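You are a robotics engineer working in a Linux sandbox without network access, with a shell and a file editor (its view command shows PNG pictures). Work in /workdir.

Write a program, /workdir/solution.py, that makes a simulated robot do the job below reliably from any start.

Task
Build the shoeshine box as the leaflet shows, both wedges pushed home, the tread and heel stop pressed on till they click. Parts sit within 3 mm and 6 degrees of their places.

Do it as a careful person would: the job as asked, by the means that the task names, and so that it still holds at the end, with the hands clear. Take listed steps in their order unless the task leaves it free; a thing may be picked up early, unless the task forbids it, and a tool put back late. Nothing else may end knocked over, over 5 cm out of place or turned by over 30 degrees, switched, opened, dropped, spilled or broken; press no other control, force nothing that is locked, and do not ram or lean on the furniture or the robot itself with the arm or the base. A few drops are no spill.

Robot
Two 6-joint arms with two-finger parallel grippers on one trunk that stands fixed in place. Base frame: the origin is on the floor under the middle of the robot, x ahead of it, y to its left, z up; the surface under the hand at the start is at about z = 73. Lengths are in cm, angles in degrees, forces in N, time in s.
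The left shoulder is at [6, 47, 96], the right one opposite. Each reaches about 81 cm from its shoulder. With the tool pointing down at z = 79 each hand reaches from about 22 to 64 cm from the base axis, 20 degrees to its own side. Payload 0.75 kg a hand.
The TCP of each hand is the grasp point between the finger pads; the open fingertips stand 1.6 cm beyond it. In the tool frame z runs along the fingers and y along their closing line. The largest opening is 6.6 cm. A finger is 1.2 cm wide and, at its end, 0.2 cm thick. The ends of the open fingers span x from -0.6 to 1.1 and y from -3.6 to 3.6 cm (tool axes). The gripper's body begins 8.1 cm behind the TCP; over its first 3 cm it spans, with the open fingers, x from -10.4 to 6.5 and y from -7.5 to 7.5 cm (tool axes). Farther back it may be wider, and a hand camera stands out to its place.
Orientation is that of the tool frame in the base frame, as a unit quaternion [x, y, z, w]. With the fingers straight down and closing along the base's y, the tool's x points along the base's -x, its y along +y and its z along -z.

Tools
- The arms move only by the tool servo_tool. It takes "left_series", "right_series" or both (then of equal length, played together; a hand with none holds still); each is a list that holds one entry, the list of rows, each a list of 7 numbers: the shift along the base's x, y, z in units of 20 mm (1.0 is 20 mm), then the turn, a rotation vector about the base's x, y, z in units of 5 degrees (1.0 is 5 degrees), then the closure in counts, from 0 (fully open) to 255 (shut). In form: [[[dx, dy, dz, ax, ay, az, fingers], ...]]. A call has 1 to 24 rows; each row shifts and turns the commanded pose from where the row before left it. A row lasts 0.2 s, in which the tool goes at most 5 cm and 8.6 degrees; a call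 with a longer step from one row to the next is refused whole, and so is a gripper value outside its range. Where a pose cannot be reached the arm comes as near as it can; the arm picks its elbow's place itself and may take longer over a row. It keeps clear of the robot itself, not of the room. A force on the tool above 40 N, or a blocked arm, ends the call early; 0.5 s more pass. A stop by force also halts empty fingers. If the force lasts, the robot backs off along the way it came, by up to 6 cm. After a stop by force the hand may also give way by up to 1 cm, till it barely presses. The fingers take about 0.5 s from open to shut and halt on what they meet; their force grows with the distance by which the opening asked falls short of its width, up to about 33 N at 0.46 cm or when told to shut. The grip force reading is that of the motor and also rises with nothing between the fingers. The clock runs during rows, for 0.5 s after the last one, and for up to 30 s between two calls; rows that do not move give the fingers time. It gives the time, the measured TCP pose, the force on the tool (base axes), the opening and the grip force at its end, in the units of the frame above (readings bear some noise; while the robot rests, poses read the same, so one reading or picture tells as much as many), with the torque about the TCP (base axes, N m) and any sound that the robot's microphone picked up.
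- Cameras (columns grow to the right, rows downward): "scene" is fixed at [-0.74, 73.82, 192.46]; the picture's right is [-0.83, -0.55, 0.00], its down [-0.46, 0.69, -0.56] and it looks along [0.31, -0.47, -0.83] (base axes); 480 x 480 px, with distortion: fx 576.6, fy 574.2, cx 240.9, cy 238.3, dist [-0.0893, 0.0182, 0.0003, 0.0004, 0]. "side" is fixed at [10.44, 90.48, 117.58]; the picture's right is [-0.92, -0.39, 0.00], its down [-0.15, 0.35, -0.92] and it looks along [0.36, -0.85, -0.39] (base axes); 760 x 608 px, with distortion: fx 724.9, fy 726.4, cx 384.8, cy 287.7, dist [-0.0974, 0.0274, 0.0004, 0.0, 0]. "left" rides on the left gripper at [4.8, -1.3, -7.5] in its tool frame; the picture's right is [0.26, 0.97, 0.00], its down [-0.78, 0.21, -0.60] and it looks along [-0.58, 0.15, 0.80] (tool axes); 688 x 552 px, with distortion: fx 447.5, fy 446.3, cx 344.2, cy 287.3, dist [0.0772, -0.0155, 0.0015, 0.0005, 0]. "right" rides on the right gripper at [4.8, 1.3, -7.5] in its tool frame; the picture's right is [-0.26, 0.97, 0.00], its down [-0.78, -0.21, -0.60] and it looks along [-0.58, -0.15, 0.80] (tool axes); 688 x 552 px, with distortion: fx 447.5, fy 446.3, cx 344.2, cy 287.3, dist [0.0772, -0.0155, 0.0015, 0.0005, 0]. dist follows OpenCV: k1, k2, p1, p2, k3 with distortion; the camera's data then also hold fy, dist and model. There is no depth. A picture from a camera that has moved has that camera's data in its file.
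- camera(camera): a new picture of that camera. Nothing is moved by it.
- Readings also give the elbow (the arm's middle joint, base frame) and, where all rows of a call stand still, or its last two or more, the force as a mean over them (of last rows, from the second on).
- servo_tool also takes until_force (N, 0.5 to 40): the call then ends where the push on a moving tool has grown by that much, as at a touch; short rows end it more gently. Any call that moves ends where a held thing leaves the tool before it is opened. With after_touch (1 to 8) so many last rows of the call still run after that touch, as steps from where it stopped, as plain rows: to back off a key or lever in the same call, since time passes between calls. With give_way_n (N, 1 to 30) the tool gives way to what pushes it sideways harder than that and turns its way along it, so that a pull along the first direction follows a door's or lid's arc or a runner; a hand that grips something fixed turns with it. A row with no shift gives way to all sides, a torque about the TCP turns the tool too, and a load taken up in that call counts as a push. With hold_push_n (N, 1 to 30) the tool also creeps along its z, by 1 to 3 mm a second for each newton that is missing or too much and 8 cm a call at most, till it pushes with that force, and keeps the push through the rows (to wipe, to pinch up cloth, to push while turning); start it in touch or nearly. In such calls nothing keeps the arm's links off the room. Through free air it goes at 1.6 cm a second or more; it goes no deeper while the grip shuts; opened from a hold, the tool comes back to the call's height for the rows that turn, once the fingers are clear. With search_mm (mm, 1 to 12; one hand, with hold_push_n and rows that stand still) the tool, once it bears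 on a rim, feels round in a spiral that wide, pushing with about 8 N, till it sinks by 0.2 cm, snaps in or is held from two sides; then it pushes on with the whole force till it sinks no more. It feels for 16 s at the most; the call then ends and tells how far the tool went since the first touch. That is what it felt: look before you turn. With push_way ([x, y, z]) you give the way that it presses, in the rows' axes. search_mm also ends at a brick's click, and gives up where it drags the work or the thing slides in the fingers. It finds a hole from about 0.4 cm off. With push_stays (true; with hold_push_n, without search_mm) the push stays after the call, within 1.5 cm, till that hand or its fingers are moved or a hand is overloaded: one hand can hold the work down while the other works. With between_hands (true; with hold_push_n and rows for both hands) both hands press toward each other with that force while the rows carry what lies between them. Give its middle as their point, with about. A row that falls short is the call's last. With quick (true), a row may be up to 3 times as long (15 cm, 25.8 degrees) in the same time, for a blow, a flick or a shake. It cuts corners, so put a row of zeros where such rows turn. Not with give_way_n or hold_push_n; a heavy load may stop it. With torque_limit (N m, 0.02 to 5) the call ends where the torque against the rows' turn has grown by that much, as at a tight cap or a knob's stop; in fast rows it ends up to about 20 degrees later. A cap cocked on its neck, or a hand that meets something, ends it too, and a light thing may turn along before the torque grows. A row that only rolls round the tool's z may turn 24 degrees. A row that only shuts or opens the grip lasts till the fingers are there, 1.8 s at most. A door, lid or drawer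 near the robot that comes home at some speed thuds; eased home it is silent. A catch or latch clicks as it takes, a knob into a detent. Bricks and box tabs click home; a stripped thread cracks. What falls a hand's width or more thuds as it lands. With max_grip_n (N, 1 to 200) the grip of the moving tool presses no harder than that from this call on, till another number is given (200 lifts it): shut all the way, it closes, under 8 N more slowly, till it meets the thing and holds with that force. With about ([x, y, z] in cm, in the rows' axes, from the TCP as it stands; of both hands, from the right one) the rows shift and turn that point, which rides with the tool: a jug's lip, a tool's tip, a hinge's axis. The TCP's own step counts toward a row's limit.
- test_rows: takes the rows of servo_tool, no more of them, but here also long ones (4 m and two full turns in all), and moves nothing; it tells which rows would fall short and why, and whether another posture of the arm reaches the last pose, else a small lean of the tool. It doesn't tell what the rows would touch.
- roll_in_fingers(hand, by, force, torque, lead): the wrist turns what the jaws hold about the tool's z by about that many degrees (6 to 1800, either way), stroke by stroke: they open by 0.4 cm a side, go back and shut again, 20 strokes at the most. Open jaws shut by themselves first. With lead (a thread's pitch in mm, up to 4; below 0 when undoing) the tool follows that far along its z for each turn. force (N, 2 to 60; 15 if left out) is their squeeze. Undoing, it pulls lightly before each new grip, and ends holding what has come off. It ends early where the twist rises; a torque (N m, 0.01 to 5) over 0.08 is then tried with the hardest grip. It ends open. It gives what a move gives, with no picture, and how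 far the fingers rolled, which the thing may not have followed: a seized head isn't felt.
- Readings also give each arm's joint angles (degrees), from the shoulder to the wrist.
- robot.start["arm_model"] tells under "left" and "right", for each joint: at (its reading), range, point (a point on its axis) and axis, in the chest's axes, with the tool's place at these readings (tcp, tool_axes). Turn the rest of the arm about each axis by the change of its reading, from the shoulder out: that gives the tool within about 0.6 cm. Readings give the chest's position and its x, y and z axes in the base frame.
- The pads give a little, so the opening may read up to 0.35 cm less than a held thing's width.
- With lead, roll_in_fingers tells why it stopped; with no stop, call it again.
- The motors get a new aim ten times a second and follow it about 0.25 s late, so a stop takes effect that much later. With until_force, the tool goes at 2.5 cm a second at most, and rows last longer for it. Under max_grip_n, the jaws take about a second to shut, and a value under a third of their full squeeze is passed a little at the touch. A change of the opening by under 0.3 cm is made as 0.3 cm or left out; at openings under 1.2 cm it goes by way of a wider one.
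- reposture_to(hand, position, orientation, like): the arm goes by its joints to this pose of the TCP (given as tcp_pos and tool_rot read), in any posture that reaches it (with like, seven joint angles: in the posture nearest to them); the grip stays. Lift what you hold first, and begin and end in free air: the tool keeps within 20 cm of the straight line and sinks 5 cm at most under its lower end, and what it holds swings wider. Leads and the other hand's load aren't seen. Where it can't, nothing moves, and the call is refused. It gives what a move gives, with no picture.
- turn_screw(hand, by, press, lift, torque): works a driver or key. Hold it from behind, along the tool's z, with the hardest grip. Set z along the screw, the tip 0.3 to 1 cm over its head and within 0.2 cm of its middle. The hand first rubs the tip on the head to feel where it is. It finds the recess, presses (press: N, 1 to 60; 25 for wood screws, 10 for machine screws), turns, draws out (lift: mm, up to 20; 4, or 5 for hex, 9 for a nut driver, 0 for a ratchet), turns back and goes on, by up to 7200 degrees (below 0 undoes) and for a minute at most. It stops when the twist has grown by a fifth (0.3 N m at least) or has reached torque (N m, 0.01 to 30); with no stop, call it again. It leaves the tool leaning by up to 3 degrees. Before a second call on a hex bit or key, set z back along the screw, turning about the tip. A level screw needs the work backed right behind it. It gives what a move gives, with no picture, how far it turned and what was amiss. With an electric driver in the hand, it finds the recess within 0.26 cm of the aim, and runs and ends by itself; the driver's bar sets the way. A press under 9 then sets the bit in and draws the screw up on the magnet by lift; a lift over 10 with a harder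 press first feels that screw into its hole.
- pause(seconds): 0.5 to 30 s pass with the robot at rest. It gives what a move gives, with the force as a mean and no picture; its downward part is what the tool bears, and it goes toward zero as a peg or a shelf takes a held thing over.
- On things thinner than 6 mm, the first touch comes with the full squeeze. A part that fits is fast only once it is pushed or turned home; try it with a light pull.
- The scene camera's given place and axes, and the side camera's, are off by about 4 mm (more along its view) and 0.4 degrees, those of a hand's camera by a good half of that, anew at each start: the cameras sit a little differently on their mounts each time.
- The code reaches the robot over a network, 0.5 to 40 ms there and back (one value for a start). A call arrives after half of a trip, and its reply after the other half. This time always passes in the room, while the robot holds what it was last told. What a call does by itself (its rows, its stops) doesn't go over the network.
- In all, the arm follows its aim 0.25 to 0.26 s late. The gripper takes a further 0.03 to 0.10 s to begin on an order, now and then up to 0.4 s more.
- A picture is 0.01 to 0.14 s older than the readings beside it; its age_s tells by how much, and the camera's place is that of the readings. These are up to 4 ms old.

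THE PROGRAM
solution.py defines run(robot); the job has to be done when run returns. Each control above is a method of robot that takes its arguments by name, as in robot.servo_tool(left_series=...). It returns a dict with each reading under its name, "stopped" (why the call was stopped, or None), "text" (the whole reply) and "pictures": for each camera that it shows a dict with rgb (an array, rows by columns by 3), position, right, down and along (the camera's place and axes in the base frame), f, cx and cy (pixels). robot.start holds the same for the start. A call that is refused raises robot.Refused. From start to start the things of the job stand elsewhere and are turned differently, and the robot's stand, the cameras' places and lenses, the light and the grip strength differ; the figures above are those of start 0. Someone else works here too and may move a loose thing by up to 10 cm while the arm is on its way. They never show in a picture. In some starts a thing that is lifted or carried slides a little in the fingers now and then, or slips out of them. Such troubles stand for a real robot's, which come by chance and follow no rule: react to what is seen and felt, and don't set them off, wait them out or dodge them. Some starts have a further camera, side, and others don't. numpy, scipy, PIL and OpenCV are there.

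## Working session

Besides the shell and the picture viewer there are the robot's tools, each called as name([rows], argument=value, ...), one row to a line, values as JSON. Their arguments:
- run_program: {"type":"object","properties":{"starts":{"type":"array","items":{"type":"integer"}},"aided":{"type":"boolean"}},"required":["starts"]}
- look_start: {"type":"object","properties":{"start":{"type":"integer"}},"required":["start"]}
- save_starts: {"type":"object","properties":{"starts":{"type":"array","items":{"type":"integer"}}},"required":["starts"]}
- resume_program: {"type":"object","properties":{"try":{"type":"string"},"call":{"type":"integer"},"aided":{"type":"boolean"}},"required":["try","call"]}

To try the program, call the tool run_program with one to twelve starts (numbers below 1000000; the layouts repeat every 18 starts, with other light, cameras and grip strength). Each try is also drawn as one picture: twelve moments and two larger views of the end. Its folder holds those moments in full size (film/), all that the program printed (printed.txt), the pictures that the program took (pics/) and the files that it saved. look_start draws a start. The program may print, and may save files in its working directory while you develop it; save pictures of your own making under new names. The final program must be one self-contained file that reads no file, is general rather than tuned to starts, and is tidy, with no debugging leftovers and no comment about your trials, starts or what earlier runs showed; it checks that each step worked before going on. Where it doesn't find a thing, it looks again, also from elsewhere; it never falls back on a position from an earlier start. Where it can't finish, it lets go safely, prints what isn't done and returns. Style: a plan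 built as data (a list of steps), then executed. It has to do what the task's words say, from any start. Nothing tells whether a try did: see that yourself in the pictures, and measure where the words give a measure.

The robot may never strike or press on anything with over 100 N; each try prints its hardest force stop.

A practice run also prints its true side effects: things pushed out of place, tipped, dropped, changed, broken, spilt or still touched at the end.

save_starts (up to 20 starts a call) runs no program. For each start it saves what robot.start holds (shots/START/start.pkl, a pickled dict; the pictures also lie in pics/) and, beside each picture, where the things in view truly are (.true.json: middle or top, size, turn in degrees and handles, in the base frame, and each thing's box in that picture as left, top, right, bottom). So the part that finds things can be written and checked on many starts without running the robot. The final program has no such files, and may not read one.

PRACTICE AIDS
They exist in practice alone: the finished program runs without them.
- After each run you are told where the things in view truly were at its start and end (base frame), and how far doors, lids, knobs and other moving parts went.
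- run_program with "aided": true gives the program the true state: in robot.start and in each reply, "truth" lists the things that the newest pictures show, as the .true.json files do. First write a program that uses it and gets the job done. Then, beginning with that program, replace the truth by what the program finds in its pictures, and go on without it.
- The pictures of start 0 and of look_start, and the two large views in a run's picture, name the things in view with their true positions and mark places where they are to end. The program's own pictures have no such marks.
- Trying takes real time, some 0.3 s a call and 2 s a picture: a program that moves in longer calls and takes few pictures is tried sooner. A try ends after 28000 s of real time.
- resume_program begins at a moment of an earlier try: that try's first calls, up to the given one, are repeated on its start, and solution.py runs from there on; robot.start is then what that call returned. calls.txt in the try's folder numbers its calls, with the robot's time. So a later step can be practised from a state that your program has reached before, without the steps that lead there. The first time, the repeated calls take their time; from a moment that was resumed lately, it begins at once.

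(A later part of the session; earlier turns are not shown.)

```bash
cd /workdir; bash dev/cut.sh 027_start77 560 660 "fit " 200; echo; bash dev/cut.sh 027_start76 100 200 "fit " 160; echo;  bash dev/cut.sh 027_start78 56 125 "fit " 160; bash dev/cut.sh 027_start78 1180 1367 "fit " 160; python dev/pecks.py 027
```

```text
 568 MISFIT divider [-0.07 -0.03 0.01 -0.07 -0.06 0. ] [-0.03 -0.03 0.13] 0.82
 568 ==== checkpoint put in the bridge clock 1291.2 cpu 212
 580 hint bridge 0.89 [0.03 -0.07 0.02]
 580 direct inf stop 7.45 [28.1 22.89 73. ]
 580 grasp left bridge 4.89 5.5 [-0.01 -0.13 -0.99] [0. 0.13 -0.99] [51.98 26.86 120.81 -9.86 35.94 144.35]
 587 at grasp [-0.01 0.04 0.09 0.03 -0.1 0.12]
 588 closed 5.45 5.5 [-0.04 0.01 0.09 0.04 -0.11 0.12]
put in the bridge: the left arm finds no way
 591 ==== checkpoint put in the bridge clock 1374.0 cpu 244
 618 hint side board 0.64 [-0. 0.08 -0.03]
 618 stock [('side board', 0.79, 287), ('side board', 0.76, 305), ('divider', 0.87, 254), ('divider', 0.88, 253), ('end board', 0.76, 143), ('end board', 0.76, 297), ('floor', 0.74, 359)]
 618 hint fittings board 0.83 [0.01 0. 0. ]
 618 hint footrest 0.77 [0. 0.01 0.02]
 618 hint tread 0.91 [0.01 0.04 0.01]
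 618 hint wedge 0.9 [0.02 0.03 -0.02]
 618 hint wedge 0.89 [0.01 0.01 0.02]
 618 hint pillar 0.62 [0.03 0.01 -0. ]
 618 scan pillar 0.62 [0.03 0.01 -0. ]
 618 scan pillar 0.62 [0.03 0.01 -0. ]
 618 found pillar [0.69 0.61] [63.77 -26. 75.81] [0.02 -0. 1. ]
 618 hint pillar 0.6 [0.04 0. -0.02]
 618 scan pillar 0.6 [0.04 0. -0.02]
 618 scan pillar 0.6 [0.04 0. -0.02]
 618 found pillar [0.67 0.63] [63.8 -34.83 75.77] [0. -0.01 1. ]
 618 hint heel stop 0.8 [0.03 0.01 0. ]
 618 ==== checkpoint put in the bridge clock 1437.3 cpu 272
 633 hint bridge 0.79 [-0.02 -0.02 0.01]
 633 grasp left bridge 2.53 5.5 [0. 0.38 -0.92] [0.02 -0.38 -0.92] [45.39 40.33 62.2 15.29 59.44 127.63]
 640 at grasp [-0.02 -0.02 0.03 -0.11 0.21 -0.22]
 641 closed 5.45 5.5 [-0. -0.01 0.03 -0.09 0.03 -0.18]
 651 seen 6.26 [0.12 -0.09 0.14 0.13 -0.4 -0.14]

 100 hint tread 0.64 [0.01 0.04 -0.02]
 100 found tread [0.71 0.64] [44.15 -0.98 75.41] [-0. 0. 1.]
 100 direct inf stop 5.99 [36.88 -19.91 75.41]
 100 grasp right tread 0.89 4.4 [0.34 0.17 -0.92] [-0.37 0.09 -0.92] [34.21 39.63 91.36 14.73 63.74 34.79]
 109 at grasp [0.03 -0.12 0.04 -0.08 0.14 -0.3 ]
 110 closed 3.47 4.4 [0.09 -0.09 0.08 0.12 -0.17 -0.42]
 128 hint tread 0.78 [0.08 0.1 -0.14]
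 128 found tread [0.85 0.78] [36.95 -19.81 75.24] [0. 0. 1.]
 128 site 5.86 [41. 3.] 91.0 from [49.3 4.07] -84.57 to -89.0 False
 128 move aside wedge [34.56 8.59 73.82]
 139 hint wedge 0.62 [-0.04 0.06 -0. ]
 139 scan wedge 0.62 [-0.04 0.06 -0.01]
 139 scan wedge 0.62 [-0.04 0.06 -0.01]
 139 found wedge [0.69 0.62] [34.51 8.65 73.81] [0. -0.01 1. ]
 139 direct inf stop 7.04 [42.56 24.73 73. ]
 139 grasp left wedge 3.56 1.0 [-0.01 0.01 -1. ] [0. 0. -1.] [30.36 34.99 102.96 -0.61 40.48 119.54]
lay the floor ready: the wedge is not where it was
 141 ==== checkpoint lay the floor ready clock 410.1 cpu 219
 193 hint bridge 0.91 [0.01 -0.03 -0.03]
 193 hint floor 0.86 [0. -0.02 0.03]
 193 hint side board 0.9 [0.01 -0. 0.01]
 193 hint side board 0.9 [0.01 -0. -0.03]
 193 hint fittings board 0.8 [0. -0.01 0.01]
 193 hint end board 0.82 [0. -0.01 0. ]
 193 hint end board 0.89 [0.01 -0.01 0. ]
 193 hint footrest 0.85 [0.01 0.01 0.01]
 193 hint divider 0.9 [0.01 -0. -0.05]
 193 hint divider 0.9 [0.01 -0.01 -0.01]
 193 hint tread 0.94 [-0.04 -0.05 0.05]
 193 hint wedge 0.79 [-0. -0.01 0.01]
 193 found wedge [0.86 0.8 ] [44.18 -41.31 73.76] [0.01 0.01 1. ]
 193 hint wedge 0.02 [-0.04 0.02 -0. ]
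 193 scan wedge 0.02 [-0.04 0.02 -0. ]
 193 scan wedge 0.02 [-0.04 0.02 -0. ]
 193 found wedge [0.09 0.93] [35.03 17.78 73.81] [-0. -0. 1.]
 193 hint pillar 0.65 [-0.01 -0.03 0. ]
 193 found pillar [0.72 0.73] [32.51 -38.68 75.79] [0. -0. 1.]
 193 hint pillar 0.66 [0.02 0.01 -0.03]
 193 found pillar [0.73 0.64] [55.97 -14.71 75.77] [0. 0. 1.]
 193 hint heel stop 0.51 [0.01 0.01 -0.01]
 193 scan heel stop 0.51 [0.01 0.01 -0.01]
 193 scan heel stop 0.51 [0.01 0.01 -0.01]
 193 found heel stop [0.58 0.59 0.5 ] [43.73 -15.71 74.93] [-0. 1. -0.]
 193 ==== checkpoint lay the floor ready clock 512.9 cpu 304

 56 found side board [0.87] [34.06 33.57 77.2 ] [0. 0. 1.]
 56 found floor [0.93] [50.08 0.89 73.74] [0. 0. 1.]
 56 found bridge [0.95] [28.98 1.23 73.62] [-0. -0. 1.]
 56 found fittings board [0.83] [42.9 -37.44 74.21] [-0. -0. 1.]
 56 found footrest [0.88] [27.18 -36.25 73.66] [-0. -0. 1.]
 56 found tread [0.9] [51.33 -18.28 73.71] [0. 0. 1.]
 56 found pillar [0.7] [56.06 -30.4 75.79] [-0. 0. 1.]
 56 found pillar [0.64] [32.37 -20.46 75.8 ] [-0. -0. 1.]
 56 found wedge [0.87] [37.9 -17.45 73.82] [-0. -0. 1.]
 56 found wedge [0.87] [21.41 -35.67 73.82] [0. 0. 1.]
 56 found heel stop [0.62] [46.89 -49.62 73.67] [-0. 1. -0.]
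 56 ==== checkpoint lay the floor ready clock 109.2 cpu 89
 64 hint floor 0.61 [0.04 0.03 -0.04]
 64 scan floor 0.65 [0.05 0.04 -0.05]
 64 scan floor 0.65 [0.05 0.04 -0.05]
 64 scan floor 0.65 [0.05 0.04 -0.05]
 64 site 8.04 [42. 4.] 96.0 from [50.17 0.93] 96.12 to 96.0 False
 64 drag right 0.6 13 [0.26 0.03 -0.97 51.16 -12.12 75.25]
lay the floor ready: the floor is not where it was
 69 ==== checkpoint lay the floor ready clock 183.4 cpu 101
 121 hint bridge 0.94 [-0.01 -0.03 -0. ]
 121 hint floor 0.07 [0.03 -0.12 0. ]
 121 scan floor 0.3 [-4.04 1.23 -0.02]
 121 scan floor 0.3 [-4.04 1.23 -0.02]
 121 scan floor 0.3 [-4.04 1.23 -0.02]
 121 found floor [0.37 0.86] [43.56 2. 73.86] [0. 0. 1.]
 121 hint side board 0.86 [0.01 -0.01 0.01]
 121 hint side board 0.87 [0.01 -0.01 -0.01]
 121 hint fittings board 0.85 [-0.03 0.01 0.03]
 121 hint end board 0.87 [0. -0.01 -0. ]
 121 hint end board 0.84 [0.01 -0. -0.03]
 121 hint footrest 0.87 [-0.03 0.01 0.05]
 121 hint divider 0.89 [0.02 -0.03 -0.02]
 121 hint divider 0.9 [0.02 -0.02 -0.01]
 121 hint tread 0.95 [-0.06 -0.01 0.05]
 121 hint wedge 0.91 [-0.03 -0.02 0.04]
 121 hint wedge 0.92 [-0.02 0.02 0.01]
 121 hint pillar 0.66 [-0.02 0.03 -0. ]
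 121 found pillar [0.73 0.68] [56.03 -30.37 75.79] [0. 0. 1.]
 121 hint pillar 0.7 [-0.01 -0.02 0.04]
 121 found pillar [0.77 0.67] [32.36 -20.49 75.84] [-0. -0. 1.]
 121 hint heel stop 0.63 [-0.01 0. -0. ]
 121 found heel stop [0.7 0.63] [46.89 -49.62 73.67] [-0.01 1. -0. ]
 121 ==== checkpoint lay the floor ready clock 289.7 cpu 166
1181 hint heel stop 0.79 [-0.12 0.02 -0. ]
1181 found heel stop [0.86 0.78] [27.3 -3.95 73.64] [-0.01 1. -0.01]
1181 grasp right heel stop 5.22 4.0 [-0.15 0.36 -0.92] [-0.06 0.92 -0.38] [28.86 29.07 93.68 80.76 58.07 62.64]
1190 at grasp [-0.04 0.03 -0.05 0.26 -0.01 -0.02]
1191 closed 3.91 4.0 [-0.05 0.03 -0.05 0.26 -0.01 -0.02]
put in the heel stop: the right arm stopped: stopped in row 4 (right hand): the held thing left the tool; the commanded pose is now the measured one
1194 ==== checkpoint put in the heel stop clock 2602.3 cpu 356
1248 hint side board 0.8 [-0.01 0.02 -0.01]
1248 stock [('side board', 0.86, 514), ('side board', 0.85, 320), ('divider', 0.93, 352), ('divider', 0.93, 343), ('end board', 0.85, 323), ('end board', 0.83, 
1248 hint fittings board 0.87 [0.01 -0.02 0.01]
1248 hint heel stop 0.01 [-0.03 0.03 0. ]
1248 scan heel stop 0.01 [-0.03 0.03 0. ]
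1248 scan heel stop 0.01 [-0.03 0.03 0. ]
1248 found heel stop [0.08 0.81] [27.65 -10.21 74.12] [-0. 0. -1.]
1248 ==== checkpoint put in the heel stop clock 2708.7 cpu 375
1254 hint heel stop 0.72 [0.09 -0.01 -0.11]
1254 found heel stop [0.79 0.72] [27.74 -10.22 74.01] [0. 0.01 -1. ]
1254 direct inf stop 12.82 [32.2 -19.22 74.1 ]
1254 grasp right heel stop 5.39 4.0 [-0.07 -0.37 -0.93] [-0.22 0.68 -0.7 ] [24.78 35.86 121.9 73.51 47.64 -150.98]
1263 at grasp [-0.01 0. 0.02 0.09 0.13 0.04]
1264 closed 3.91 4.0 [0.07 0.06 0.12 0.15 -0.11 0.09]
1283 hint heel stop 0.75 [0.11 -0.38 0. ]
1283 found heel stop [0.82 0.7 ] [32.23 -19.35 73.64] [-0. 1. -0.05]
1283 grasp right heel stop 5.72 4.0 [0.09 -0.29 -0.95] [-0.06 0.96 -0.26] [27.85 31.37 95.77 90.35 62.42 53.67]
1292 at grasp [-0.06 0.01 -0.03 -0.07 0.09 -0.03]
1293 closed 3.91 4.0 [-0.06 0.03 -0.03 -0.07 0.09 -0.03]
1303 seen 3.15 [0.01 0.18 -0.01 0.01 0.19 0.01]
1314 seen 1.32 [-0.01 -0.07 -0. -0.01 -0.08 0. ]
1315 mouth 1.18 [-0.03 -0. 0. -0.03 -0.02 -0. ]
1316 pecked 0.37 [-0.01 -0.07 0. -0.01 -0.06 -0. ] [0.6, 0.3, -0.8]
1317 pushed 0.15 [-0.04 -0.15 -0. -0.04 -0.15 0. ] [-3.1, -1.8, 1.0]
1318 pushed 0.14 [-0.05 -0.14 -0. -0.05 -0.14 0. ] [6.8, 3.5, 0.2]
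1319 pushed 0.15 [-0.06 -0.11 -0.01 -0.06 -0.11 0.01] [-2.0, -0.5, 0.6]
1328 MISFIT heel stop [-0.12 -0.14 0.01 -0.12 -0.06 0.09] [-0.81 1.67 -1.84] 0.62
1328 ==== checkpoint press on the tread and the heel stop clock 2890.6 cpu 401
1330 poke left [0.24 -0.09 -0.97] [0.95 -0.16 0.25] [50.08 30.23 65.04 -7.3 71.08 -48.85]
1331 poke right [-0.09 0.49 -0.87] [0.02 0.87 0.49] [38.02 32.3 64.7 26.19 70.95 29.33]
1341 lean 5 [(0.07), (0.1)] [([-0.01, -0.02, -0.07]), ([0.02, -0.09, -0.1 ])] [[6.3, -8.0, 10.5], [-3.4, -3.2, 4.7]] None
1342 lean 10 [(0.09), (0.16)] [([0.01, 0.01, -0.09]), ([0.06, -0.03, -0.16])] [[-1.3, 1.9, 8.6], [-7.5, -5.0, 7.7]] None
1343 heard snap
1343 lean 15 [(0.12), (0.28)] [([0.04, 0.03, -0.12]), ([0.03, -0.03, -0.28])] [[6.1, -8.7, 17.8], [3.1, 0.9, 17.1]] None
1344 lean 20 [(0.14), (0.29)] [([0.02, 0.07, -0.14]), ([0.04, -0.03, -0.29])] [[0.6, 0.6, 16.2], [-8.3, -6.1, 17.4]] None
1345 lean 24 [(0.18), (0.3)] [([0. , 0.07, -0.18]), ([0.04, -0.04, -0.3 ])] [[-0.7, 0.9, 18.9], [-2.5, -2.1, 21.1]] None
1346 heard snap
1346 lean 28 [(0.25), (0.31)] [([-0.01, 0.04, -0.25]), ([0.03, -0.03, -0.31])] [[-2.0, 3.8, 19.8], [-0.4, 0.3, 24.7]] None
1360 MISFIT tread [0.17 0.02 -0.05 0.17 0.02 -0.07] [-0.19 -0.25 0.01] 0.8
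1367 MISFIT heel stop [-0.1 -0.1 -0.05 -0.1 -0.11 -0.05] [-1.78 0.02 0.13] 0.87
1367 ==== checkpoint end clock 2975.0 cpu 404
rss 541 NOT DONE []
put in the end board 1 1 1 1 1 1 1 1 1 2 1 1 3 1 5 1 2 1
put in the side board 1 1 1 1 2 1 4 1 1 1 2 1 4 1 1 1 1 1
put in the divider 1 1 1 1 1 1 2 1 1 1 1 2 1 1 1 2 1 1
put in the bridge 1 1 1 1 2 2 2 1 1
put in the wedge 2 3 4 2 4 1 1 2 4 2 1 5 2 1 2 1 2 1
put in the pillar 1 1 1 1 1 1 2 1 1 1 4 1 3 1 1 1 2 1
put in the footrest 1 4 1 10 2 1 1 1 2
put in the tread 3 2 1 3 1 2 2 1 1
put in the heel stop 1 2 1 3 1 1 1 1 1
```

```bash
cd /workdir; grep -n "checkpoint" runs/027_start77/out.txt | tail -8; awk '/checkpoint put in the footrest/,/checkpoint put in the tread/' runs/027_start77/out.txt | grep -v "fit .*side board" | cut -c1-190
```

```text
312: 849 ==== checkpoint push the wedges home clock 1922.4 cpu 303
331: 895 ==== checkpoint put in the pillar no. 1 clock 2002.0 cpu 306
357: 966 ==== checkpoint put in the pillar no. 2 clock 2142.8 cpu 329
379:1026 ==== checkpoint put in the footrest clock 2267.5 cpu 351
445:1222 ==== checkpoint put in the tread clock 2585.8 cpu 381
475:1306 ==== checkpoint put in the heel stop clock 2740.5 cpu 402
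516:1418 ==== checkpoint press on the tread and the heel stop clock 2963.7 cpu 427
533:1456 ==== checkpoint end clock 3052.3 cpu 432
1026 ==== checkpoint put in the footrest clock 2267.5 cpu 351
1037    hint footrest 0.76 [-0.02 -0.03 -0.05]
1037  grasp right footrest 4.5 4.0 [ 0.07 -0.61 -0.79] [-0.02  0.61 -0.79] [ 42.99  39.03  60.93  28.68  59.57 116.98]
1039   fit 1 | footrest 1 92 0.73 [-0.04 -0.    0.04 -0.01  0.01  0.01]
1044   at grasp [ 0.1   0.06  0.03 -0.04 -0.13  0.05]
1045   closed 4.03 4.0 [ 0.09  0.08  0.02  0.11 -0.13  0.06]
1058   fit 3 | pillar 1 152 0.49 [-0.02 -0.01  0.   -0.05  0.07  0.  ] | pillar 1 159 0.49 [ 0.02 -0.02  0.01  0.04  0.08  0.  ] | footrest 1 327 0.72 [ 0.    0.03 -0.    0.02 -0.03  0.  ]
1058   seen 2.98 [-0.17 -0.01 -0.06 -0.17  0.05  0.06]
1073   fit 8 | pillar 1 338 0.41 [ 0.    0.01  0.01 -0.07  0.12  0.  ] | pillar 1 295 0.46 [ 0.02 -0.    0.01 -0.06  0.22 -0.  ] | footrest 1 874 0.71 [-0.    0.02  0.01 -0.01 -0.02 -0.02]
1073   seen 1.43 [ 0.06 -0.   -0.02  0.06  0.07  0.02]
1078   mouth 1.39 [-0.04  0.05 -0.01 -0.04  0.02  0.01]
1079   pecked 0.92 [ 0.06 -0.08  0.03  0.06 -0.05 -0.03] [-1.8, 0.0, -3.8]
1087   fit 4 | pillar 1 159 0.39 [-0.03 -0.   -0.   -0.06  0.09 -0.  ] | pillar 1 135 0.50 [-0.03  0.    0.   -0.05  0.06 -0.  ] | footrest 1 397 0.74 [-0.    0.02  0.   -0.08 -0.02 -0.02]
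1087   seen 1.58 [-0.02 -0.03 -0.32  0.   -0.09  0.32]
1091   mouth 1.58 [-0.02 -0.03 -0.   -0.02 -0.03  0.  ]
1092   pecked 1.17 [ 0.18 -0.19  0.06  0.18 -0.14 -0.06] [1.3, 1.1, -0.8]
1104   fit 4 | pillar 1 199 0.49 [ 0.   -0.    0.01 -0.03  0.07  0.  ] | pillar 1 126 0.48 [-0.01 -0.    0.   -0.01  0.02 -0.  ] | footrest 1 417 0.77 [-0.    0.03 -0.    0.01 -0.   -0.06]
1104   seen 1.59 [ 0.13  0.04 -0.07  0.13  0.    0.07]
1104   mouth 1.59 [ 0.13  0.04 -0.07  0.13  0.    0.07]
1105   pecked 1.07 [ 0.21 -0.01  0.03  0.21 -0.06 -0.03] [-0.5, -0.5, -1.4]
1116   fit 4 | pillar 1 220 0.52 [-0.02  0.01  0.   -0.    0.05 -0.01] | pillar 1 120 0.49 [-0.   -0.02 -0.01 -0.    0.04 -0.  ] | footrest 1 426 0.80 [-0.   -0.   -0.    0.01  0.01 -0.  ]
1116   seen 1.66 [-0.16  0.06  0.1  -0.15  0.03 -0.1 ]
1121   mouth 1.45 [-0.12 -0.03 -0.01 -0.12 -0.02  0.01]
1122   pecked 0.89 [-0.06  0.03  0.02 -0.06  0.03 -0.02] [1.5, 1.9, -2.7]
1130   fit 4 | pillar 1 229 0.56 [-0.    0.    0.    0.03  0.03 -0.01] | pillar 1 116 0.44 [-0.02 -0.05 -0.    0.03  0.02 -0.  ] | footrest 1 386 0.80 [-0.01  0.01  0.    0.02 -0.   -0.  ]
1130   seen 1.57 [ 0.09  0.1   0.18  0.1   0.1  -0.18]
1134   mouth 1.38 [ 0.01  0.14 -0.    0.01  0.09  0.  ]
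1135   pecked 0.95 [ 0.01  0.18  0.02  0.01  0.19 -0.02] [1.7, 1.6, -2.1]
1146   fit 4 | pillar 1 223 0.53 [-0.03 -0.01 -0.   -0.    0.05 -0.01] | pillar 1 124 0.47 [ 0.   -0.01  0.    0.02  0.04 -0.  ] | footrest 1 448 0.81 [-0.    0.02  0.    0.01  0.01 -0.01]
1146   seen 1.61 [ 0.   -0.16  0.07  0.01 -0.1  -0.07]
1151   mouth 1.57 [ 0.01  0.01  0.01  0.01 -0.02 -0.01]
1152   pecked 1.16 [ 0.17 -0.09  0.04  0.17 -0.06 -0.04] [1.6, 1.2, 0.0]
1162   fit 4 | pillar 1 203 0.49 [-0.03 -0.   -0.    0.02  0.07 -0.01] | pillar 1 122 0.45 [-0.    0.01 -0.01  0.01  0.02 -0.  ] | footrest 1 438 0.80 [-0.    0.01  0.   -0.   -0.    0.  ]
1162   seen 1.4 [-0.09  0.03 -0.06 -0.09  0.04  0.06]
1167   mouth 1.47 [ 0.14  0.05  0.    0.14  0.09 -0.  ]
1168   pecked 1.04 [ 0.14  0.2   0.02  0.14  0.18 -0.02] [-4.6, -2.9, -3.3]
1180   fit 4 | pillar 1 212 0.50 [ 0.03  0.01  0.    0.04  0.03 -0.  ] | pillar 1 182 0.54 [-0.01  0.03 -0.01  0.06  0.08 -0.  ] | footrest 1 375 0.73 [-0.    0.01  0.   -0.02  0.   -0.  ]
1180   seen 1.7 [-0.02 -0.05 -0.16 -0.02 -0.11  0.16]
1185   mouth 1.49 [-0.09 -0.03 -0.01 -0.09 -0.06  0.01]
1186   pecked 1.14 [ 0.01 -0.15  0.05  0.01 -0.07 -0.05] [4.4, 5.5, -1.1]
1196   fit 4 | pillar 1 210 0.48 [ 0.   -0.02 -0.01  0.01  0.05  0.01] | pillar 1 213 0.53 [-0.01  0.01  0.01 -0.02  0.12 -0.  ] | footrest 1 373 0.75 [ 0.    0.   -0.   -0.03 -0.02 -0.03]
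1196   seen 1.48 [ 0.05 -0.1  -0.05  0.05 -0.1   0.05]
1196   mouth 1.48 [ 0.05 -0.1  -0.05  0.05 -0.1   0.05]
1197   pecked 1.1 [ 0.37 -0.06  0.05  0.37 -0.06 -0.05] [6.0, 4.2, 0.9]
1207   fit 4 | pillar 1 212 0.48 [ 0.    0.   -0.   -0.01  0.04  0.01] | pillar 1 212 0.53 [-0.    0.   -0.   -0.01  0.09  0.01] | footrest 1 364 0.80 [ 0.    0.   -0.   -0.01 -0.   -0.01]
1207   seen 1.65 [-0.16  0.16 -0.05 -0.16  0.12  0.05]
1209   mouth 1.59 [-0.14  0.06 -0.01 -0.14  0.05  0.01]
1210   pecked 0.7 [-0.07  0.08  0.02 -0.07  0.08 -0.02] [8.3, 6.9, -1.5]
1212   fit 2 | pillar 1 50 0.39 [ 0.    0.   -0.    0.01  0.01  0.  ] | pillar 1 58 0.47 [ 0.01  0.    0.   -0.01  0.01  0.  ] | footrest 1 160 0.72 [ 0.    0.   -0.   -0.01  0.    0.02]
1212   seen 0.68 [-0.08  0.12  0.03 -0.08  0.06 -0.03]
1213   pushed 0.04 [-0.12  0.13  0.02 -0.12  0.08 -0.02] [-11.1, -8.4, -5.0]
1222   fit 4 | footrest 1 418 0.82 [ 0.    0.01  0.01 -0.03 -0.02 -0.04]
1222  MISFIT footrest [-0.1   0.09  0.04 -0.1   0.05  0.03] [-0.2  -0.03  0.22] 0.79
1222 ==== checkpoint put in the tread clock 2585.8 cpu 381
```

```bash
cd /workdir; cat dev/pecks.py; cat > /tmp/pk.py <<'EOF'
import glob,re,collections,numpy as np
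E={'end board':1.2,'side board':3.5,'divider':3.5,'bridge':4.2,'wedge':2.9,'pillar':1.1,'footrest':1.1,'tread':.8,'heel stop':.8}
D=collections.defaultdict(list)
for f in sorted(glob.glob('/workdir/runs/02[4567]_*/out.txt')):
    kind=None; lines=open(f).read().split('\n'); mouth=None
    for i,l in enumerate(lines):
        m=re.search(r'checkpoint put in the ([a-z ]+?)( no\. \d)? clock',l)
        if m: kind=m.group(1)
        m=re.search(r'pecked (-?[\d.]+) \[([^\]]*)\]',l)
        if m and kind:
            nxt=next((x for x in lines[i+1:i+12] if re.search('pushed|mouth|CAUGHT|checkpoint',x)),'')
            D[kind].append((float(m.group(1))-E[kind],'pushed' in nxt,np.array(m.group(2).split(),float)))
for k,v in D.items():
    a=np.array([x[0] for x in v]); ok=np.array([x[1] for x in v])
    print(k,len(v),'ok',ok.sum()); bins=np.arange(-0.8,0.55,0.1)
    print('   bins',np.round(bins[:-1],1)); print('   all ',np.histogram(a.clip(-.79,.49),bins)[0])
EOF
python /tmp/pk.py
```

```text
import glob,sys,os,re,collections
S=collections.defaultdict(list)
for d in sorted(x for p in sys.argv[1:] for x in glob.glob('/workdir/runs/'+p+'*')):
    cur=None;n=0
    for l in open(d+'/out.txt'):
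        if '==== checkpoint' in l:
            if cur and n: S[cur].append(str(n)+bad)
            cur=re.sub(r' no\. \d','',l.split('checkpoint ')[1].split(' clock')[0]); n=0; bad=''
        if ' pecked' in l: n+=1
        if 'does not go in' in l or 'not sit right' in l: bad='!'
    if cur and n: S[cur].append(str(n)+bad)
for k,v in S.items(): print(k,' '.join(v))
end board 74 ok 67
   bins [-0.8 -0.7 -0.6 -0.5 -0.4 -0.3 -0.2 -0.1 -0.   0.1  0.2  0.3  0.4]
   all  [ 0  0  0  3 58  6  2  3  2  0  0  0  0]
side board 98 ok 65
   bins [-0.8 -0.7 -0.6 -0.5 -0.4 -0.3 -0.2 -0.1 -0.   0.1  0.2  0.3  0.4]
   all  [ 5 12 19 18 14  6 13  5  2  2  1  1  0]
divider 83 ok 58
   bins [-0.8 -0.7 -0.6 -0.5 -0.4 -0.3 -0.2 -0.1 -0.   0.1  0.2  0.3  0.4]
   all  [ 8 10 14 20  6 10 11  4  0  0  0  0  0]
bridge 43 ok 27
   bins [-0.8 -0.7 -0.6 -0.5 -0.4 -0.3 -0.2 -0.1 -0.   0.1  0.2  0.3  0.4]
   all  [ 2  6  8  5  8  1  0  2 10  1  0  0  0]
wedge 93 ok 63
   bins [-0.8 -0.7 -0.6 -0.5 -0.4 -0.3 -0.2 -0.1 -0.   0.1  0.2  0.3  0.4]
   all  [ 0  2 18 23 29 19  2  0  0  0  0  0  0]
pillar 61 ok 54
   bins [-0.8 -0.7 -0.6 -0.5 -0.4 -0.3 -0.2 -0.1 -0.   0.1  0.2  0.3  0.4]
   all  [ 6 19 13 10  6  2  3  1  1  0  0  0  0]
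footrest 45 ok 27
   bins [-0.8 -0.7 -0.6 -0.5 -0.4 -0.3 -0.2 -0.1 -0.   0.1  0.2  0.3  0.4]
   all  [ 3  4 10  6  7  4  4  2  5  0  0  0  0]
tread 43 ok 26
   bins [-0.8 -0.7 -0.6 -0.5 -0.4 -0.3 -0.2 -0.1 -0.   0.1  0.2  0.3  0.4]
   all  [ 0  4  7 10  7  1  1  7  6  0  0  0  0]
heel stop 39 ok 25
   bins [-0.8 -0.7 -0.6 -0.5 -0.4 -0.3 -0.2 -0.1 -0.   0.1  0.2  0.3  0.4]
   all  [ 0  5  7 10  3  3  1  8  2  0  0  0  0]
```

```bash
cd /workdir; cat > /tmp/t1.py <<'EOF'
exec(open('/workdir/dev/lab.py').read())
F=[];big=[]
for s in range(74,83):
    run=f'027_start{s}'; L=logof(run)
    cks=[(int(l.split()[0]),l.split('checkpoint ')[1].split(' clock')[0]) for l in open(f'/workdir/runs/{run}/out.txt') if '==== checkpoint' in l]
    for i,(n,kw,r) in enumerate(L):
        if n=='servo_tool':
            for h in SIDES:
                if h+'_series' in kw:
                    f=np.array(r[h+'_wrist_force']); F.append(f)
                    step=[c[1] for c in cks if c[0]<i][-1]
                    if abs(f[2])>17 and 'press on' not in step: big.append((s,i,h,f,len(kw[h+'_series'][0]),step,r[h+'_tcp_pos'][2],r[h+'_opening']))
    _LOGS.clear()
F=np.array(F); print(len(F)); 
for a in (np.linalg.norm(F,axis=1),F[:,2],-F[:,2]): print(np.percentile(a,[50,90,99,99.5,99.9,100]))
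for b in big: print(*b)
EOF
python /tmp/t1.py
```

```text
8950
[ 5.72 14.29 20.47 22.05 25.25 33.01]
[-1.2   2.4   8.75 17.1  23.1  31.1 ]
[ 1.2  4.   7.1  7.7  8.6 12. ]
79 1136 right [ 5.7  1.7 20.7] 10 put in the footrest 75.5 0.0
79 1137 right [ 3.6  0.5 21. ] 4 put in the footrest 75.5 0.0
79 1138 right [ 6.4  2.8 24.8] 4 put in the footrest 75.49 0.0
79 1139 right [10.7  2.8 31.1] 4 put in the footrest 75.49 0.0
```

```bash
cd /workdir; cat > /tmp/e1.py <<'EOF'
exec(open('/tmp/ed.py').read())
sub('30','''            if min(misses[-2:]) > 0.85:
''','''            if min(misses[-2:]) > 0.85 or self.reply[arm.side + "_wrist_force"][2] > 18:
''')
sub('55','''    rig.settle(arm, start, within=(0.2, 0.2, 0.12), step=0.7)
''','''    rig.settle(arm, backed(start, 1.8), within=(0.15, 0.15, 0.3), tries=3)
    rig.settle(arm, start, within=(0.2, 0.2, 0.12), step=0.5, tries=3)
''')
sub('60','''    BITE = 0.33

''','')
sub('60','''    def dip(self):
        self.rig.slide(self.arm, self.tool_at(self.joint.entry - 0.5), 0.2)
''','''    def dip(self):
        """Goes a little way into the mouth, and deeper if that leaves a doubt. Says whether the part has gone in."""
        for depth, surely_out, surely_in in ((0.5, 0.12, 0.33), (0.78, 0.45, 0.45)):
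            self.rig.slide(self.arm, self.tool_at(self.joint.entry - depth), 0.2)
            sunk = self.joint.entry - self.left
            note("  dip", depth, sunk)
            if not surely_out < sunk < surely_in:
                return sunk >= surely_in
''')
sub('60','''            self.dip()
''','''            entered = self.dip()
''')
sub('60','''            if self.left < joint.entry - self.BITE and not''','''            if entered and not''')
sub('60','''    BITE, SLANT, SLACK = 0.2, 20, 0.33''','''    SLANT, SLACK = 20, 0.33''')
sub('60','''        self.rig.follow(self.arm, np.vstack(path), dwell=2)
''','''        self.rig.follow(self.arm, np.vstack(path), dwell=2)
        return self.left < self.joint.entry - 0.2
''')
EOF
python /tmp/e1.py; cat dev/final.py; python dev/final.py; awk 'length>120 {print FILENAME": "FNR": "$0}' src/*.py | grep -v "note(" 
```

```text
import glob, re, ast, builtins
src=''.join(open(f).read() for f in sorted(glob.glob('/workdir/src/*.py')))
src=''.join(l for l in src.splitlines(True) if not re.match(r'\s*(note|checkpoint)\(',l))
assert 'note(' not in src and 'checkpoint' not in src and 'traceback' not in src
tree=ast.parse(src); open('/workdir/solution.py','w').write(src)
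names=[n for n in ast.walk(tree) if isinstance(n,ast.Name)]; attrs={n.attr for n in ast.walk(tree) if isinstance(n,ast.Attribute) and isinstance(n.ctx,ast.Load)}
loaded={n.id for n in names if isinstance(n.ctx,ast.Load)}
for n in ast.walk(tree):
    if isinstance(n,(ast.FunctionDef,ast.ClassDef)) and n.name not in loaded|attrs|{'run'} and not n.name.startswith('__'): print('unused def',n.name)
    if isinstance(n,ast.FunctionDef):
        st={m.id for m in ast.walk(n) if isinstance(m,ast.Name) and isinstance(m.ctx,ast.Store)}|{a.arg for a in n.args.args}
        ld={m.id for m in ast.walk(n) if isinstance(m,ast.Name) and isinstance(m.ctx,ast.Load)}
        if st-ld-{'_','self'}: print('unused in',n.name,st-ld-{'_','self'})
    if isinstance(n,(ast.Import,ast.ImportFrom)):
        for a in n.names:
            if (a.asname or a.name) not in loaded: print('unused import',a.name)
    if isinstance(n,ast.Attribute) and isinstance(n.ctx,ast.Store) and n.attr not in attrs: print('unused attr',n.attr)
for n in tree.body:
    if isinstance(n,ast.Assign):
        for m in ast.walk(n):
            if isinstance(m,ast.Name) and isinstance(m.ctx,ast.Store) and m.id not in loaded: print('unused const',m.id)
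print(len(src),'bytes',len(src.splitlines()),'lines; over 120:',sum(len(l)>120 for l in src.splitlines()),'over 130:',sum(len(l)>130 for l in src.splitlines()))
unused attr missing
147281 bytes 2915 lines; over 120: 51 over 130: 8
src/10_parts.py: 22:         cv2.fillPoly(solid, [np.round((loop - self.corner) / GRAIN * 16).astype(np.int32) for loop in loops], 1, shift=4)
src/10_parts.py: 151:     Prism([disc(3.0, sides=32)], 0, 0.5, sharp=(True, False)), Prism([disc(3.0, sides=32)], 2.9, 3.4, sharp=(False, True))],
src/10_parts.py: 166:                                Prism([oblong(2.7, 2.7, -4.5, -4)], 1.4, 2.4), Prism([oblong(1.9, 1.6, 5.5, -4)], 1.4, 2.4)],
src/20_vision.py: 114:         good = mutual & (1 - first < 0.6 * (1 - alike.max(1))) & (np.linalg.norm(ground_i - ground_j[best], axis=1) < 18)
src/20_vision.py: 187:     pixels = rows[:, 12] * np.linalg.norm(across, axis=1) * view.matrix[0, 0] / np.linalg.norm(points - view.eye, axis=1)
src/20_vision.py: 222:             found = [(g, *outline(view, thing, things, most)) for g, group in enumerate(groups) for thing in group.things]
src/20_vision.py: 266:             return self.match(rest + tries @ lever.T, width, rows)[1] @ weight - 0.01 * weight.sum() * (tries ** 2).sum(1)
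src/20_vision.py: 274:             tries = tries + np.linalg.solve(normal, (np.einsum("tni,tn->ti", weighted, miss) - tries)[..., None])[..., 0]
src/25_finding.py: 6: HUES = {"red": (-12, 17, 0.25, 9), "brown": (15, 43, 0.09, 0.55), "tan": (42, 67, 0.22, 0.85), "brass": (66, 95, 0.3, 9),
src/25_finding.py: 47:         return band(saturation, -1, 0.15, 0.05) * band(light - np.percentile(light[::4, ::4], 70), *SHADES[colour], 0.15)
src/25_finding.py: 137:             places = MAP_CORNER[:2] + CELL * random.choice(cells, 8000) - (turns @ random.choice(inside, 8000)[..., None])[:, :2, 0]
src/25_finding.py: 145:         twists = random.normal(0, step, (len(poses), 60, 6)) * (1, 1, 0.5 * free, 0.7 * free / size, 0.7 * free / size, 1 / size)
src/25_finding.py: 322:     origins = [thing.middle for thing in [*(hint or wrong)[:1], *(t for t in known if t.kind is TRAY and kind in SMALL_KINDS)]]
src/40_planning.py: 62:     + grasps(Y, 0.9, spaced((0, -6.5, 6.5), 6.15, 0.4), gap=0.45, cost=2) + laid_over(0.45, by_strips(1.84, 13.08, 1.8, 0.35)),
src/40_planning.py: 73:     HEEL: nipping(X, 4.0, (0, 0, 0.8), 0.3) + nipping(X, 4.0, (0, 0, 0.85), 0.0, 2) + nipping(Y, 1.4, (0, 0, 0.7), 0.45, 1)
src/40_planning.py: 89:                   for lean in (0, 15, 30, 45) for a in range(0, 360, 20 if lean else 360) for roll in range(0, 360, 20)])
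src/40_planning.py: 258:     cost[(lean > 75) | ((tools[..., 2, :3] @ LOW_SPOTS[:, :3].T - LOW_SPOTS[:, 3]).min(-1) + tools[..., 2, 3] < TABLE)] = np.inf
src/40_planning.py: 268:         cost[kept] += np.where(gap > 0.04, 12 * np.maximum(0.35 - gap, 0), np.inf) + 10 * crowding(arm, q[0][kept], open_to[kept])
src/40_planning.py: 273:     """The cost and the pose with which shut fingertips best come along a way to touch a part at a point, and shift it."""
src/40_planning.py: 286:         gap = np.minimum(scene.room(arm, q[:2, some], 0.0, scene.things), scene.room(arm, q[2:, some], 0.0, scene.but(part))).min(0)
src/40_planning.py: 290:             total = costs[some] + np.where(gap > 0.15, 12 * np.maximum(0.35 - gap, 0), np.inf) + 10 * crowding(arm, q[1, some], 0.0)
src/40_planning.py: 297:     grid = np.array(list(itertools.product(range(0, 360, 20), (12, 27, 43, 60, 78), distances, range(0, 360, 30))), float)
src/40_planning.py: 310:         kept[kept] = scene.gaps(placed(arm.linkage.forward(q[kept]), specks(FINGER_SKIN * (1, 0, 1))), scene.things) > 1.5
src/50_workshop.py: 54:         if not (self.go(arm, goal, 1, elbow_room if free else 1.0) or (free and self.go(other, PARK) and self.go(arm, goal, 1))):
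src/50_workshop.py: 117:                 self.scene.things += find(views, self.table, lying_ways(kind), self.scene.things, kind in PART_KINDS) or []
src/50_workshop.py: 204:             arm = min((a for a in self.arms if not a.held), key=lambda a: np.linalg.norm(a.linkage.shoulder - thing.middle))
src/55_making_room.py: 72:     rests = np.array([[kind.resting(turn(Y, y) @ turn(X, roll + x)), kind.resting(turn(X, roll))] for roll, x, y, _ in ways])
src/55_making_room.py: 105:     """For each place, what it costs to bring a part from there to the pose of a leg, by way of up to two more places."""
src/55_making_room.py: 107:         return np.array([transfer_costs(shop, arm, kind, pose, [3 * Z], leg[2] + [Thing(kind, pose)])[0] for pose in poses])
src/55_making_room.py: 165:     costs = hold_costs(scene, arm, held, poses, [])[:, 0] + cramped + np.linalg.norm(poses[:, :3, 3] - part.middle, axis=1) / 10
src/55_making_room.py: 196:         if gap_between(moved, solid) > min(0.5, gap_between([part], solid) - 0.1) and firm(moved[-1].middle) > min(2, firm(part.middle) - 0.4):
src/55_making_room.py: 197:             hit = [other for other in small if gap_between(moved, [other]) < min(0.5, gap_between([part], [other]) - 0.1)]
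src/55_making_room.py: 199:             after = max(taking_cost(shop, there, solid + [other for other in small if other not in hit]) for there in (short, moved[-1]))
src/55_making_room.py: 220:     rig.follow(arm, np.vstack([rig.line(arm, pressed, 0.3), rig.line(arm, shifted(pressed, stroke), 0.3, pressed)]), dwell=2)
src/55_making_room.py: 234:     return min(transfer_costs(shop, arm, part.kind, part.pose, [LIFT * Z], around + [part])[0].min() for arm in shop.arms)
src/55_making_room.py: 275:     cost, pose, arm = min(((*best_poke(shop.scene, arm, rack, cheek, way, shift), arm) for arm in shop.arms), key=cheapness)
src/60_assembly.py: 114:     for angle, early in itertools.product((swing, swing - 180 * np.sign(swing))[:1 + (abs(swing) > 70)], (0.5, 0.1, 0.9)):
src/60_assembly.py: 116:         ways.append(at(*(start[:2, 3] + moved[:, None] * (site - start)[:2, 3]).T, TABLE, heading(start) + turned * angle))
src/60_assembly.py: 124:         first = hold_costs(shop.scene, arm, STRIP_GRASPS, way[:1], [], things)[0] + [grasp.cost for grasp in STRIP_GRASPS]
src/60_assembly.py: 126:         along = np.maximum.accumulate(hold_costs(shop.scene, arm, choices, way[::2], [], things)) + [g.cost for g in choices]
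src/60_assembly.py: 136:     lanes = [Thing(BRIDGE, at(max(27.3, shop.scene.surroundings.edge + 3.3), y, TABLE, 90)) for y in site[1, 3] + np.arange(-12, 13)]
src/60_assembly.py: 138:                + sum(part.kind.reach / 2 for part in shop.loose(*SMALL_KINDS, FOOTREST) if gap_between([part], [lane]) < 1))
src/60_assembly.py: 146:     floor, surroundings, solid = shop.needed(FLOOR)[0], shop.scene.surroundings, shop.scene.of(RACK, TRAY, SIDE, DIVIDER, END)
src/60_assembly.py: 148:     loose = [(part.kind, part.skin[::len(part.kind.skin) // 40 + 1]) for part in shop.loose(*SMALL_KINDS, BRIDGE, FOOTREST)]
src/60_assembly.py: 155:         costs = (((x - 38) / 2.7) ** 2 + ((y - 2.5) / 2.7) ** 2 + ((yaw - 91) / 5) ** 2 + max(0.8 * (x - 43) - y, 0) ** 2
src/60_assembly.py: 164:                 costs = costs + crowded * (2.5 + 40 * np.maximum(nearest - 9.7 - points[..., 0].min((1, 2)), 0) + 40 * (x < nearest))
src/60_assembly.py: 190:             if taking_cost(shop, part, foreseen(shop, part)[2]) > min(taking_cost(shop, part, shop.scene.but(part)), 30) + 3:
src/60_assembly.py: 193:     if shop.reserved[-1].kind is BRIDGE and (bridge not in cleared or table_plan(shop.reserved[1:-1])(bridge.skin).min() < 0.1):
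src/60_assembly.py: 458:                 if all(arm.held is not part for arm in shop.arms) and apart(pose, goal)[1] < 10 and sits(kind, beside(kind, pose, goal)):
src/65_pressing.py: 40:     """Takes a wedge in each hand and pushes them toward each other till they bind, so that the box stays where it is."""
src/70_plan.py: 19:     return Step(name, do, lambda shop: sum(part.home for part in shop.built(*kinds)) == sum(kind.count for kind in kinds))
```

```bash
cd /workdir; cat src/00_geometry.py src/65_pressing.py
```

```text
"""Builds the shoeshine box of the leaflet with two arms and their hand cameras.

Lengths are in cm and angles in degrees, poses are 4 x 4 matrices in the base frame.
"""
import copy
import itertools
from contextlib import contextmanager, nullcontext, suppress
from dataclasses import dataclass, field, replace
from functools import cached_property
from operator import itemgetter

import cv2
import numpy as np
from scipy.ndimage import distance_transform_edt
from scipy.optimize import least_squares
from scipy.spatial import ConvexHull, cKDTree
from scipy.spatial.transform import Rotation

# ---------------------------------------------------------------- geometry

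X, Y, Z = np.eye(3)
TABLE = 73.0


class Trouble(Exception):
    """A step did not come out as it should."""

    def __init__(self, text, missing=None):
        super().__init__(text)
        self.missing = missing


def unit(v):
    v = np.asarray(v, float)
    return v / np.maximum(np.linalg.norm(v, axis=-1, keepdims=True), 1e-12)


def turn(axis, angle):
    """Rotation matrices about one axis, for any array of angles."""
    a = np.radians(np.asarray(angle, float))[..., None, None]
    k = np.cross(np.eye(3), axis)
    return np.eye(3) + np.sin(a) * k + (1 - np.cos(a)) * (k @ k)


def spin(vector):
    return turn(unit(vector), np.linalg.norm(vector))


def spin_of(rotation):
    return Rotation.from_matrix(rotation).as_rotvec(degrees=True)


def frame(rotation=np.eye(3), place=(0, 0, 0)):
    rotation, place = np.asarray(rotation, float), np.asarray(place, float)
    pose = np.zeros(np.broadcast_shapes(rotation.shape[:-2], place.shape[:-1]) + (4, 4))
    pose[..., :3, :3], pose[..., :3, 3], pose[..., 3, 3] = rotation, place, 1
    return pose


def at(x=0.0, y=0.0, z=0.0, yaw=0.0):
    return frame(turn(Z, yaw), np.stack(np.broadcast_arrays(x, y, z), -1))


def inverse(pose):
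    back = np.swapaxes(pose[..., :3, :3], -1, -2)
    return frame(back, -(back @ pose[..., :3, 3:])[..., 0])


def carry(pose, points):
    return np.asarray(points, float) @ np.swapaxes(pose[..., :3, :3], -1, -2) + (
        pose[:3, 3] if pose.ndim == 2 else pose[..., None, :3, 3])


def shifted(pose, shift):
    return frame(place=shift) @ pose


def nudged(pose, twist):
    """The pose after a shift (first three) and a turn about its own origin (last three), in base axes."""
    return frame(spin(twist[3:]) @ pose[:3, :3], pose[:3, 3] + twist[:3])


def motions(twists, pivot):
    """The motions that shift a pivot (first three of each twist) and turn about it (last three)."""
    turns = Rotation.from_rotvec(twists[:, 3:], degrees=True).as_matrix()
    return frame(turns, pivot + twists[:, :3] - turns @ pivot)


def twist_to(start, end):
    return np.r_[end[:3, 3] - start[:3, 3], spin_of(end[:3, :3] @ start[:3, :3].T)]


def apart(start, end):
    twist = twist_to(start, end)
    return np.linalg.norm(twist[:3]), np.linalg.norm(twist[3:])


def between(start, end, step=1.0, angle=3.0):
    """Poses along the straight way from start (left out) to end."""
    twist, (far, turned) = twist_to(start, end), apart(start, end)
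    count = int(max(far / step, turned / angle)) + 1
    return np.array([nudged(start, twist * k / count) for k in range(1, count + 1)])


def heading(pose):
    return np.degrees(np.arctan2(pose[1, 0], pose[0, 0]))


def wrapped(angle, period=360):
    return (angle + period / 2) % period - period / 2


# ---------------------------------------------------------------- kinematics

SIDES = {"left": -1, "right": 1}
UPPER_ARM, FOREARM, HAND, CRANK = 30.585, 30.0, 19.972, 11.228
FLANGE = turn(Y, 90)
FAULTS = np.array([1.5, 0.6, 0.6, 3.5, 2.5, 3.5, 0.1, 0.2, 0.15, 0.25, 0.4, 0.15, 0.15, 0.15, 0.2, 0.2, 0.2])


class Linkage:
    """An arm's kinematics, from joint readings to true poses.

    Its fault holds what the readings do not show, each in units of its usual size (FAULTS): the offsets
    of the six joints, shift and tilt of the arm's base, and shift and turn of its camera.
    """

    def __init__(self, side, fault=np.zeros(len(FAULTS))):
        self.side, self.sign, self.fault = side, SIDES[side], fault
        self.offsets, shift, tilt, lens_shift, lens_turn = np.split(fault * FAULTS, [6, 9, 11, 14])
        self.base = frame(spin([*tilt, 0]), shift + (6, -47 * self.sign, 96))
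        self.shoulder, self.lens = self.base[:3, 3], frame(spin(lens_turn), lens_shift)

    def chain(self, q):
        """Tool pose, and a point on and the direction of each joint's axis."""
        s, q = self.sign, q + self.offsets
        waist = self.base[:3, :3] @ turn(Z, s * q[..., 0])
        elbow = self.shoulder + (waist @ turn(Y, q[..., 1] + CRANK))[..., 2] * UPPER_ARM
        fore = waist @ turn(Y, q[..., 1] + q[..., 2] - 90)
        wrist = elbow + fore[..., 0] * FOREARM
        bent = fore @ turn(X, s * q[..., 3]) @ turn(Y, q[..., 4])
        tool = frame(bent @ turn(X, s * q[..., 5]) @ FLANGE, wrist + bent[..., 0] * HAND)
        base = np.broadcast_to(self.shoulder, elbow.shape)
        axes = [s * waist[..., 2], waist[..., 1], waist[..., 1], s * fore[..., 0], bent[..., 1], s * bent[..., 0]]
        return tool, np.stack([base, base, elbow, wrist, wrist, wrist], -2), np.stack(axes, -2)

    def forward(self, q):
        return self.chain(q)[0]

    def solve(self, tool):
        """Joint angles for tool poses, elbow up and wrist bent down; NaN where the arm is too short."""
        s, tool = self.sign, inverse(self.base) @ tool
        wrist = tool[..., :3, 3] - HAND * tool[..., :3, 2]
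        cosine = ((wrist ** 2).sum(-1) - UPPER_ARM ** 2 - FOREARM ** 2) / (2 * UPPER_ARM * FOREARM)
        bend = np.arccos(np.where(np.abs(cosine) <= 1, cosine, np.nan))
        lean = (np.arctan2(np.hypot(wrist[..., 0], wrist[..., 1]), wrist[..., 2])
                - np.arctan2(FOREARM * np.sin(bend), UPPER_ARM + FOREARM * cosine))
        swing = np.arctan2(wrist[..., 1], wrist[..., 0])
        fore = turn(Z, np.degrees(swing)) @ turn(Y, np.degrees(lean + bend) - 90)
        m = np.swapaxes(fore, -1, -2) @ tool[..., :3, :3] @ FLANGE.T
        angles = [s * swing, lean, bend, s * np.arctan2(m[..., 1, 0], -m[..., 2, 0]),
                  np.arccos(np.clip(m[..., 0, 0], -1, 1)), s * np.arctan2(m[..., 0, 1], m[..., 0, 2])]
        return np.degrees(np.stack(angles, -1)) + [0, -CRANK, CRANK, 0, 0, 0] - self.offsets

    def twists(self, q, point):
        """How a point that rides with the tool shifts and turns for one degree of each joint (6 x 6)."""
        _, pivots, axes = self.chain(q)
        return np.vstack([np.radians(np.cross(axes, point - pivots)).T, axes.T])

    def levers(self, q, camera):
        """How the camera, which has this pose, shifts and turns with each unit of the fault."""
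        eye, tilts = camera[:3, 3], np.array([X, Y])
        tilting = np.c_[np.radians(np.cross(tilts, eye - self.shoulder)), tilts].T
        return np.c_[self.twists(q, eye), np.eye(6, 3), tilting, np.kron(np.eye(2), camera[:3, :3])] * FAULTS


# ---------------------------------------------------------------- pressing parts home

TOPS = {TREAD: (0, 0, 0.8), HEEL: (0, 0, 1.4)}


@dataclass
class Push:
    """A hand that pushes a part along a way, from the pose in which it begins to."""
    arm: Arm
    part: Thing
    start: np.ndarray
    way: np.ndarray

    @property
    def gone(self):
        return (carry(self.arm.tool, TIP * Z) - carry(self.start, TIP * Z)) @ self.way


def lean_on(rig, pushes, forces, enough):
    """Pushes with both hands at once, with one force after the other, till that is enough; then eases off."""
    try:
        for force in forces:
            aims = {push.arm: [push.arm.aim_to_push(shifted(push.start, push.gone * push.way), force * push.way)] * 3
                    for push in pushes}
            short = rig.play(aims)
            note("  lean", force, [round(p.gone, 2) for p in pushes], [(carry(p.arm.tool, TIP * Z) - carry(p.start, TIP * Z)) for p in pushes], [rig.reply[p.arm.side + "_wrist_force"] for p in pushes], short)
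            if short or enough():
                break
    finally:
        rig.play({push.arm: [push.arm.aim_for(push.arm.q)] * 3 for push in pushes})


def left_to_right(parts):
    return sorted(parts, key=lambda part: -part.middle[1])


def drive_wedges(shop):
    """Takes a wedge in each hand and pushes them toward each other till they bind, so that the box stays where it is."""
    rig, wedges, pushes, travels = shop.rig, left_to_right(shop.built(WEDGE)), [], []
    choices = [grasp for grasp in GRASPS[WEDGE] if grasp.width == 1.0]
    for arm in shop.arms:
        shop.park(arm)
    try:
        for arm, wedge in zip(shop.arms, wedges):
            other, home = rig.other(arm), target(shop, WEDGE, wedge.seat)
            way = home[:3, 0]
            shift = ((home - wedge.pose)[:3, 3] @ way + 0.3) * way
            costs = hold_costs(shop.scene, arm, choices, wedge.pose[None], [shift], shop.scene.things)[0]
            postures = arm.solve(wedge.pose @ np.array([grasp.pose for grasp in choices]))
            costs[~(ball_gap(bulk(arm, postures), bulk(other, other.q)) > 3)] = np.inf
            if np.isinf(costs.min()):
                raise Trouble("no hand gets at the wedge")
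            shop.reach_for(arm, wedge, choices[costs.argmin()])
            pushes.append(Push(arm, wedge, arm.tool, way))
            travels.append((home - wedge.pose)[:3, 3] @ way)
        note(" travels", travels)
        for push, travel in zip(pushes, travels):
            rig.slide(push.arm, shifted(push.start, max(travel, 0) * push.way), 0.2)
        lean_on(rig, pushes, (2, 3, 4, 4, 4), lambda: sum(push.gone for push in pushes) > sum(travels) + 0.45)
    finally:
        for push in pushes:
            shop.let_go(push.arm)
    for wedge in wedges:
        wedge.home = misfit(shop, wedge)[0, 0] > -0.05
    if not all(wedge.home for wedge in wedges):
        raise Trouble("the wedges are not home")


def click_on(shop):
    """Presses on the tread and the heel stop at once with shut fingertips, so that the footrest stays level."""
    rig, parts, pushes, obstacle = shop.rig, left_to_right(shop.built(TREAD, HEEL)), [], None
    for arm, part in zip(shop.arms, parts):
        shop.park(arm)
        start = best_poke(shop.scene, arm, part, carry(part.pose, TOPS[part.kind]), -Z, -0.3 * Z, obstacle)[1]
        if start is None:
            raise Trouble(f"no fingertip gets at the {part.kind.name}")
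        pushes.append(Push(arm, part, start, -Z))
        obstacle = bulk(arm, arm.solve(np.array([start, backed(start, 5.5)]))).reshape(-1, 4)
        note(" poke", arm.side, start[:3, 2], start[:3, 1], arm.solve(start))
    for push in pushes:
        rig.grip(push.arm, 0)
        shop.travel(push.arm, backed(push.start, 5.5), 0.5)
    for push in pushes:
        rig.settle(push.arm, shifted(push.start, 0.6 * Z), within=(0.12, 0.12, 0.15), step=0.8)
    try:
        rig.play({push.arm: push.arm.aims_along(rig.line(push.arm, push.start, 0.2), 1) for push in pushes})
        lean_on(rig, pushes, (5, 10, 15, 20, 24, 28, 28, 31, 31, 34, 34, 37, 37, 40), lambda: rig.snaps >= len(parts))
    finally:
        rig.play({push.arm: push.arm.aims_along(rig.line(push.arm, shifted(push.start, Z), 0.4), 1) for push in pushes})
        for push in pushes:
            rig.slide(push.arm, backed(push.arm.tool), 0.8)
    for part in parts:
        part.home = misfit(shop, part)[:, 2].mean() < (0.2 if rig.snaps >= len(parts) else 0.03)
    if not all(part.home for part in parts):
        raise Trouble("the tread or the heel stop is not home")
```

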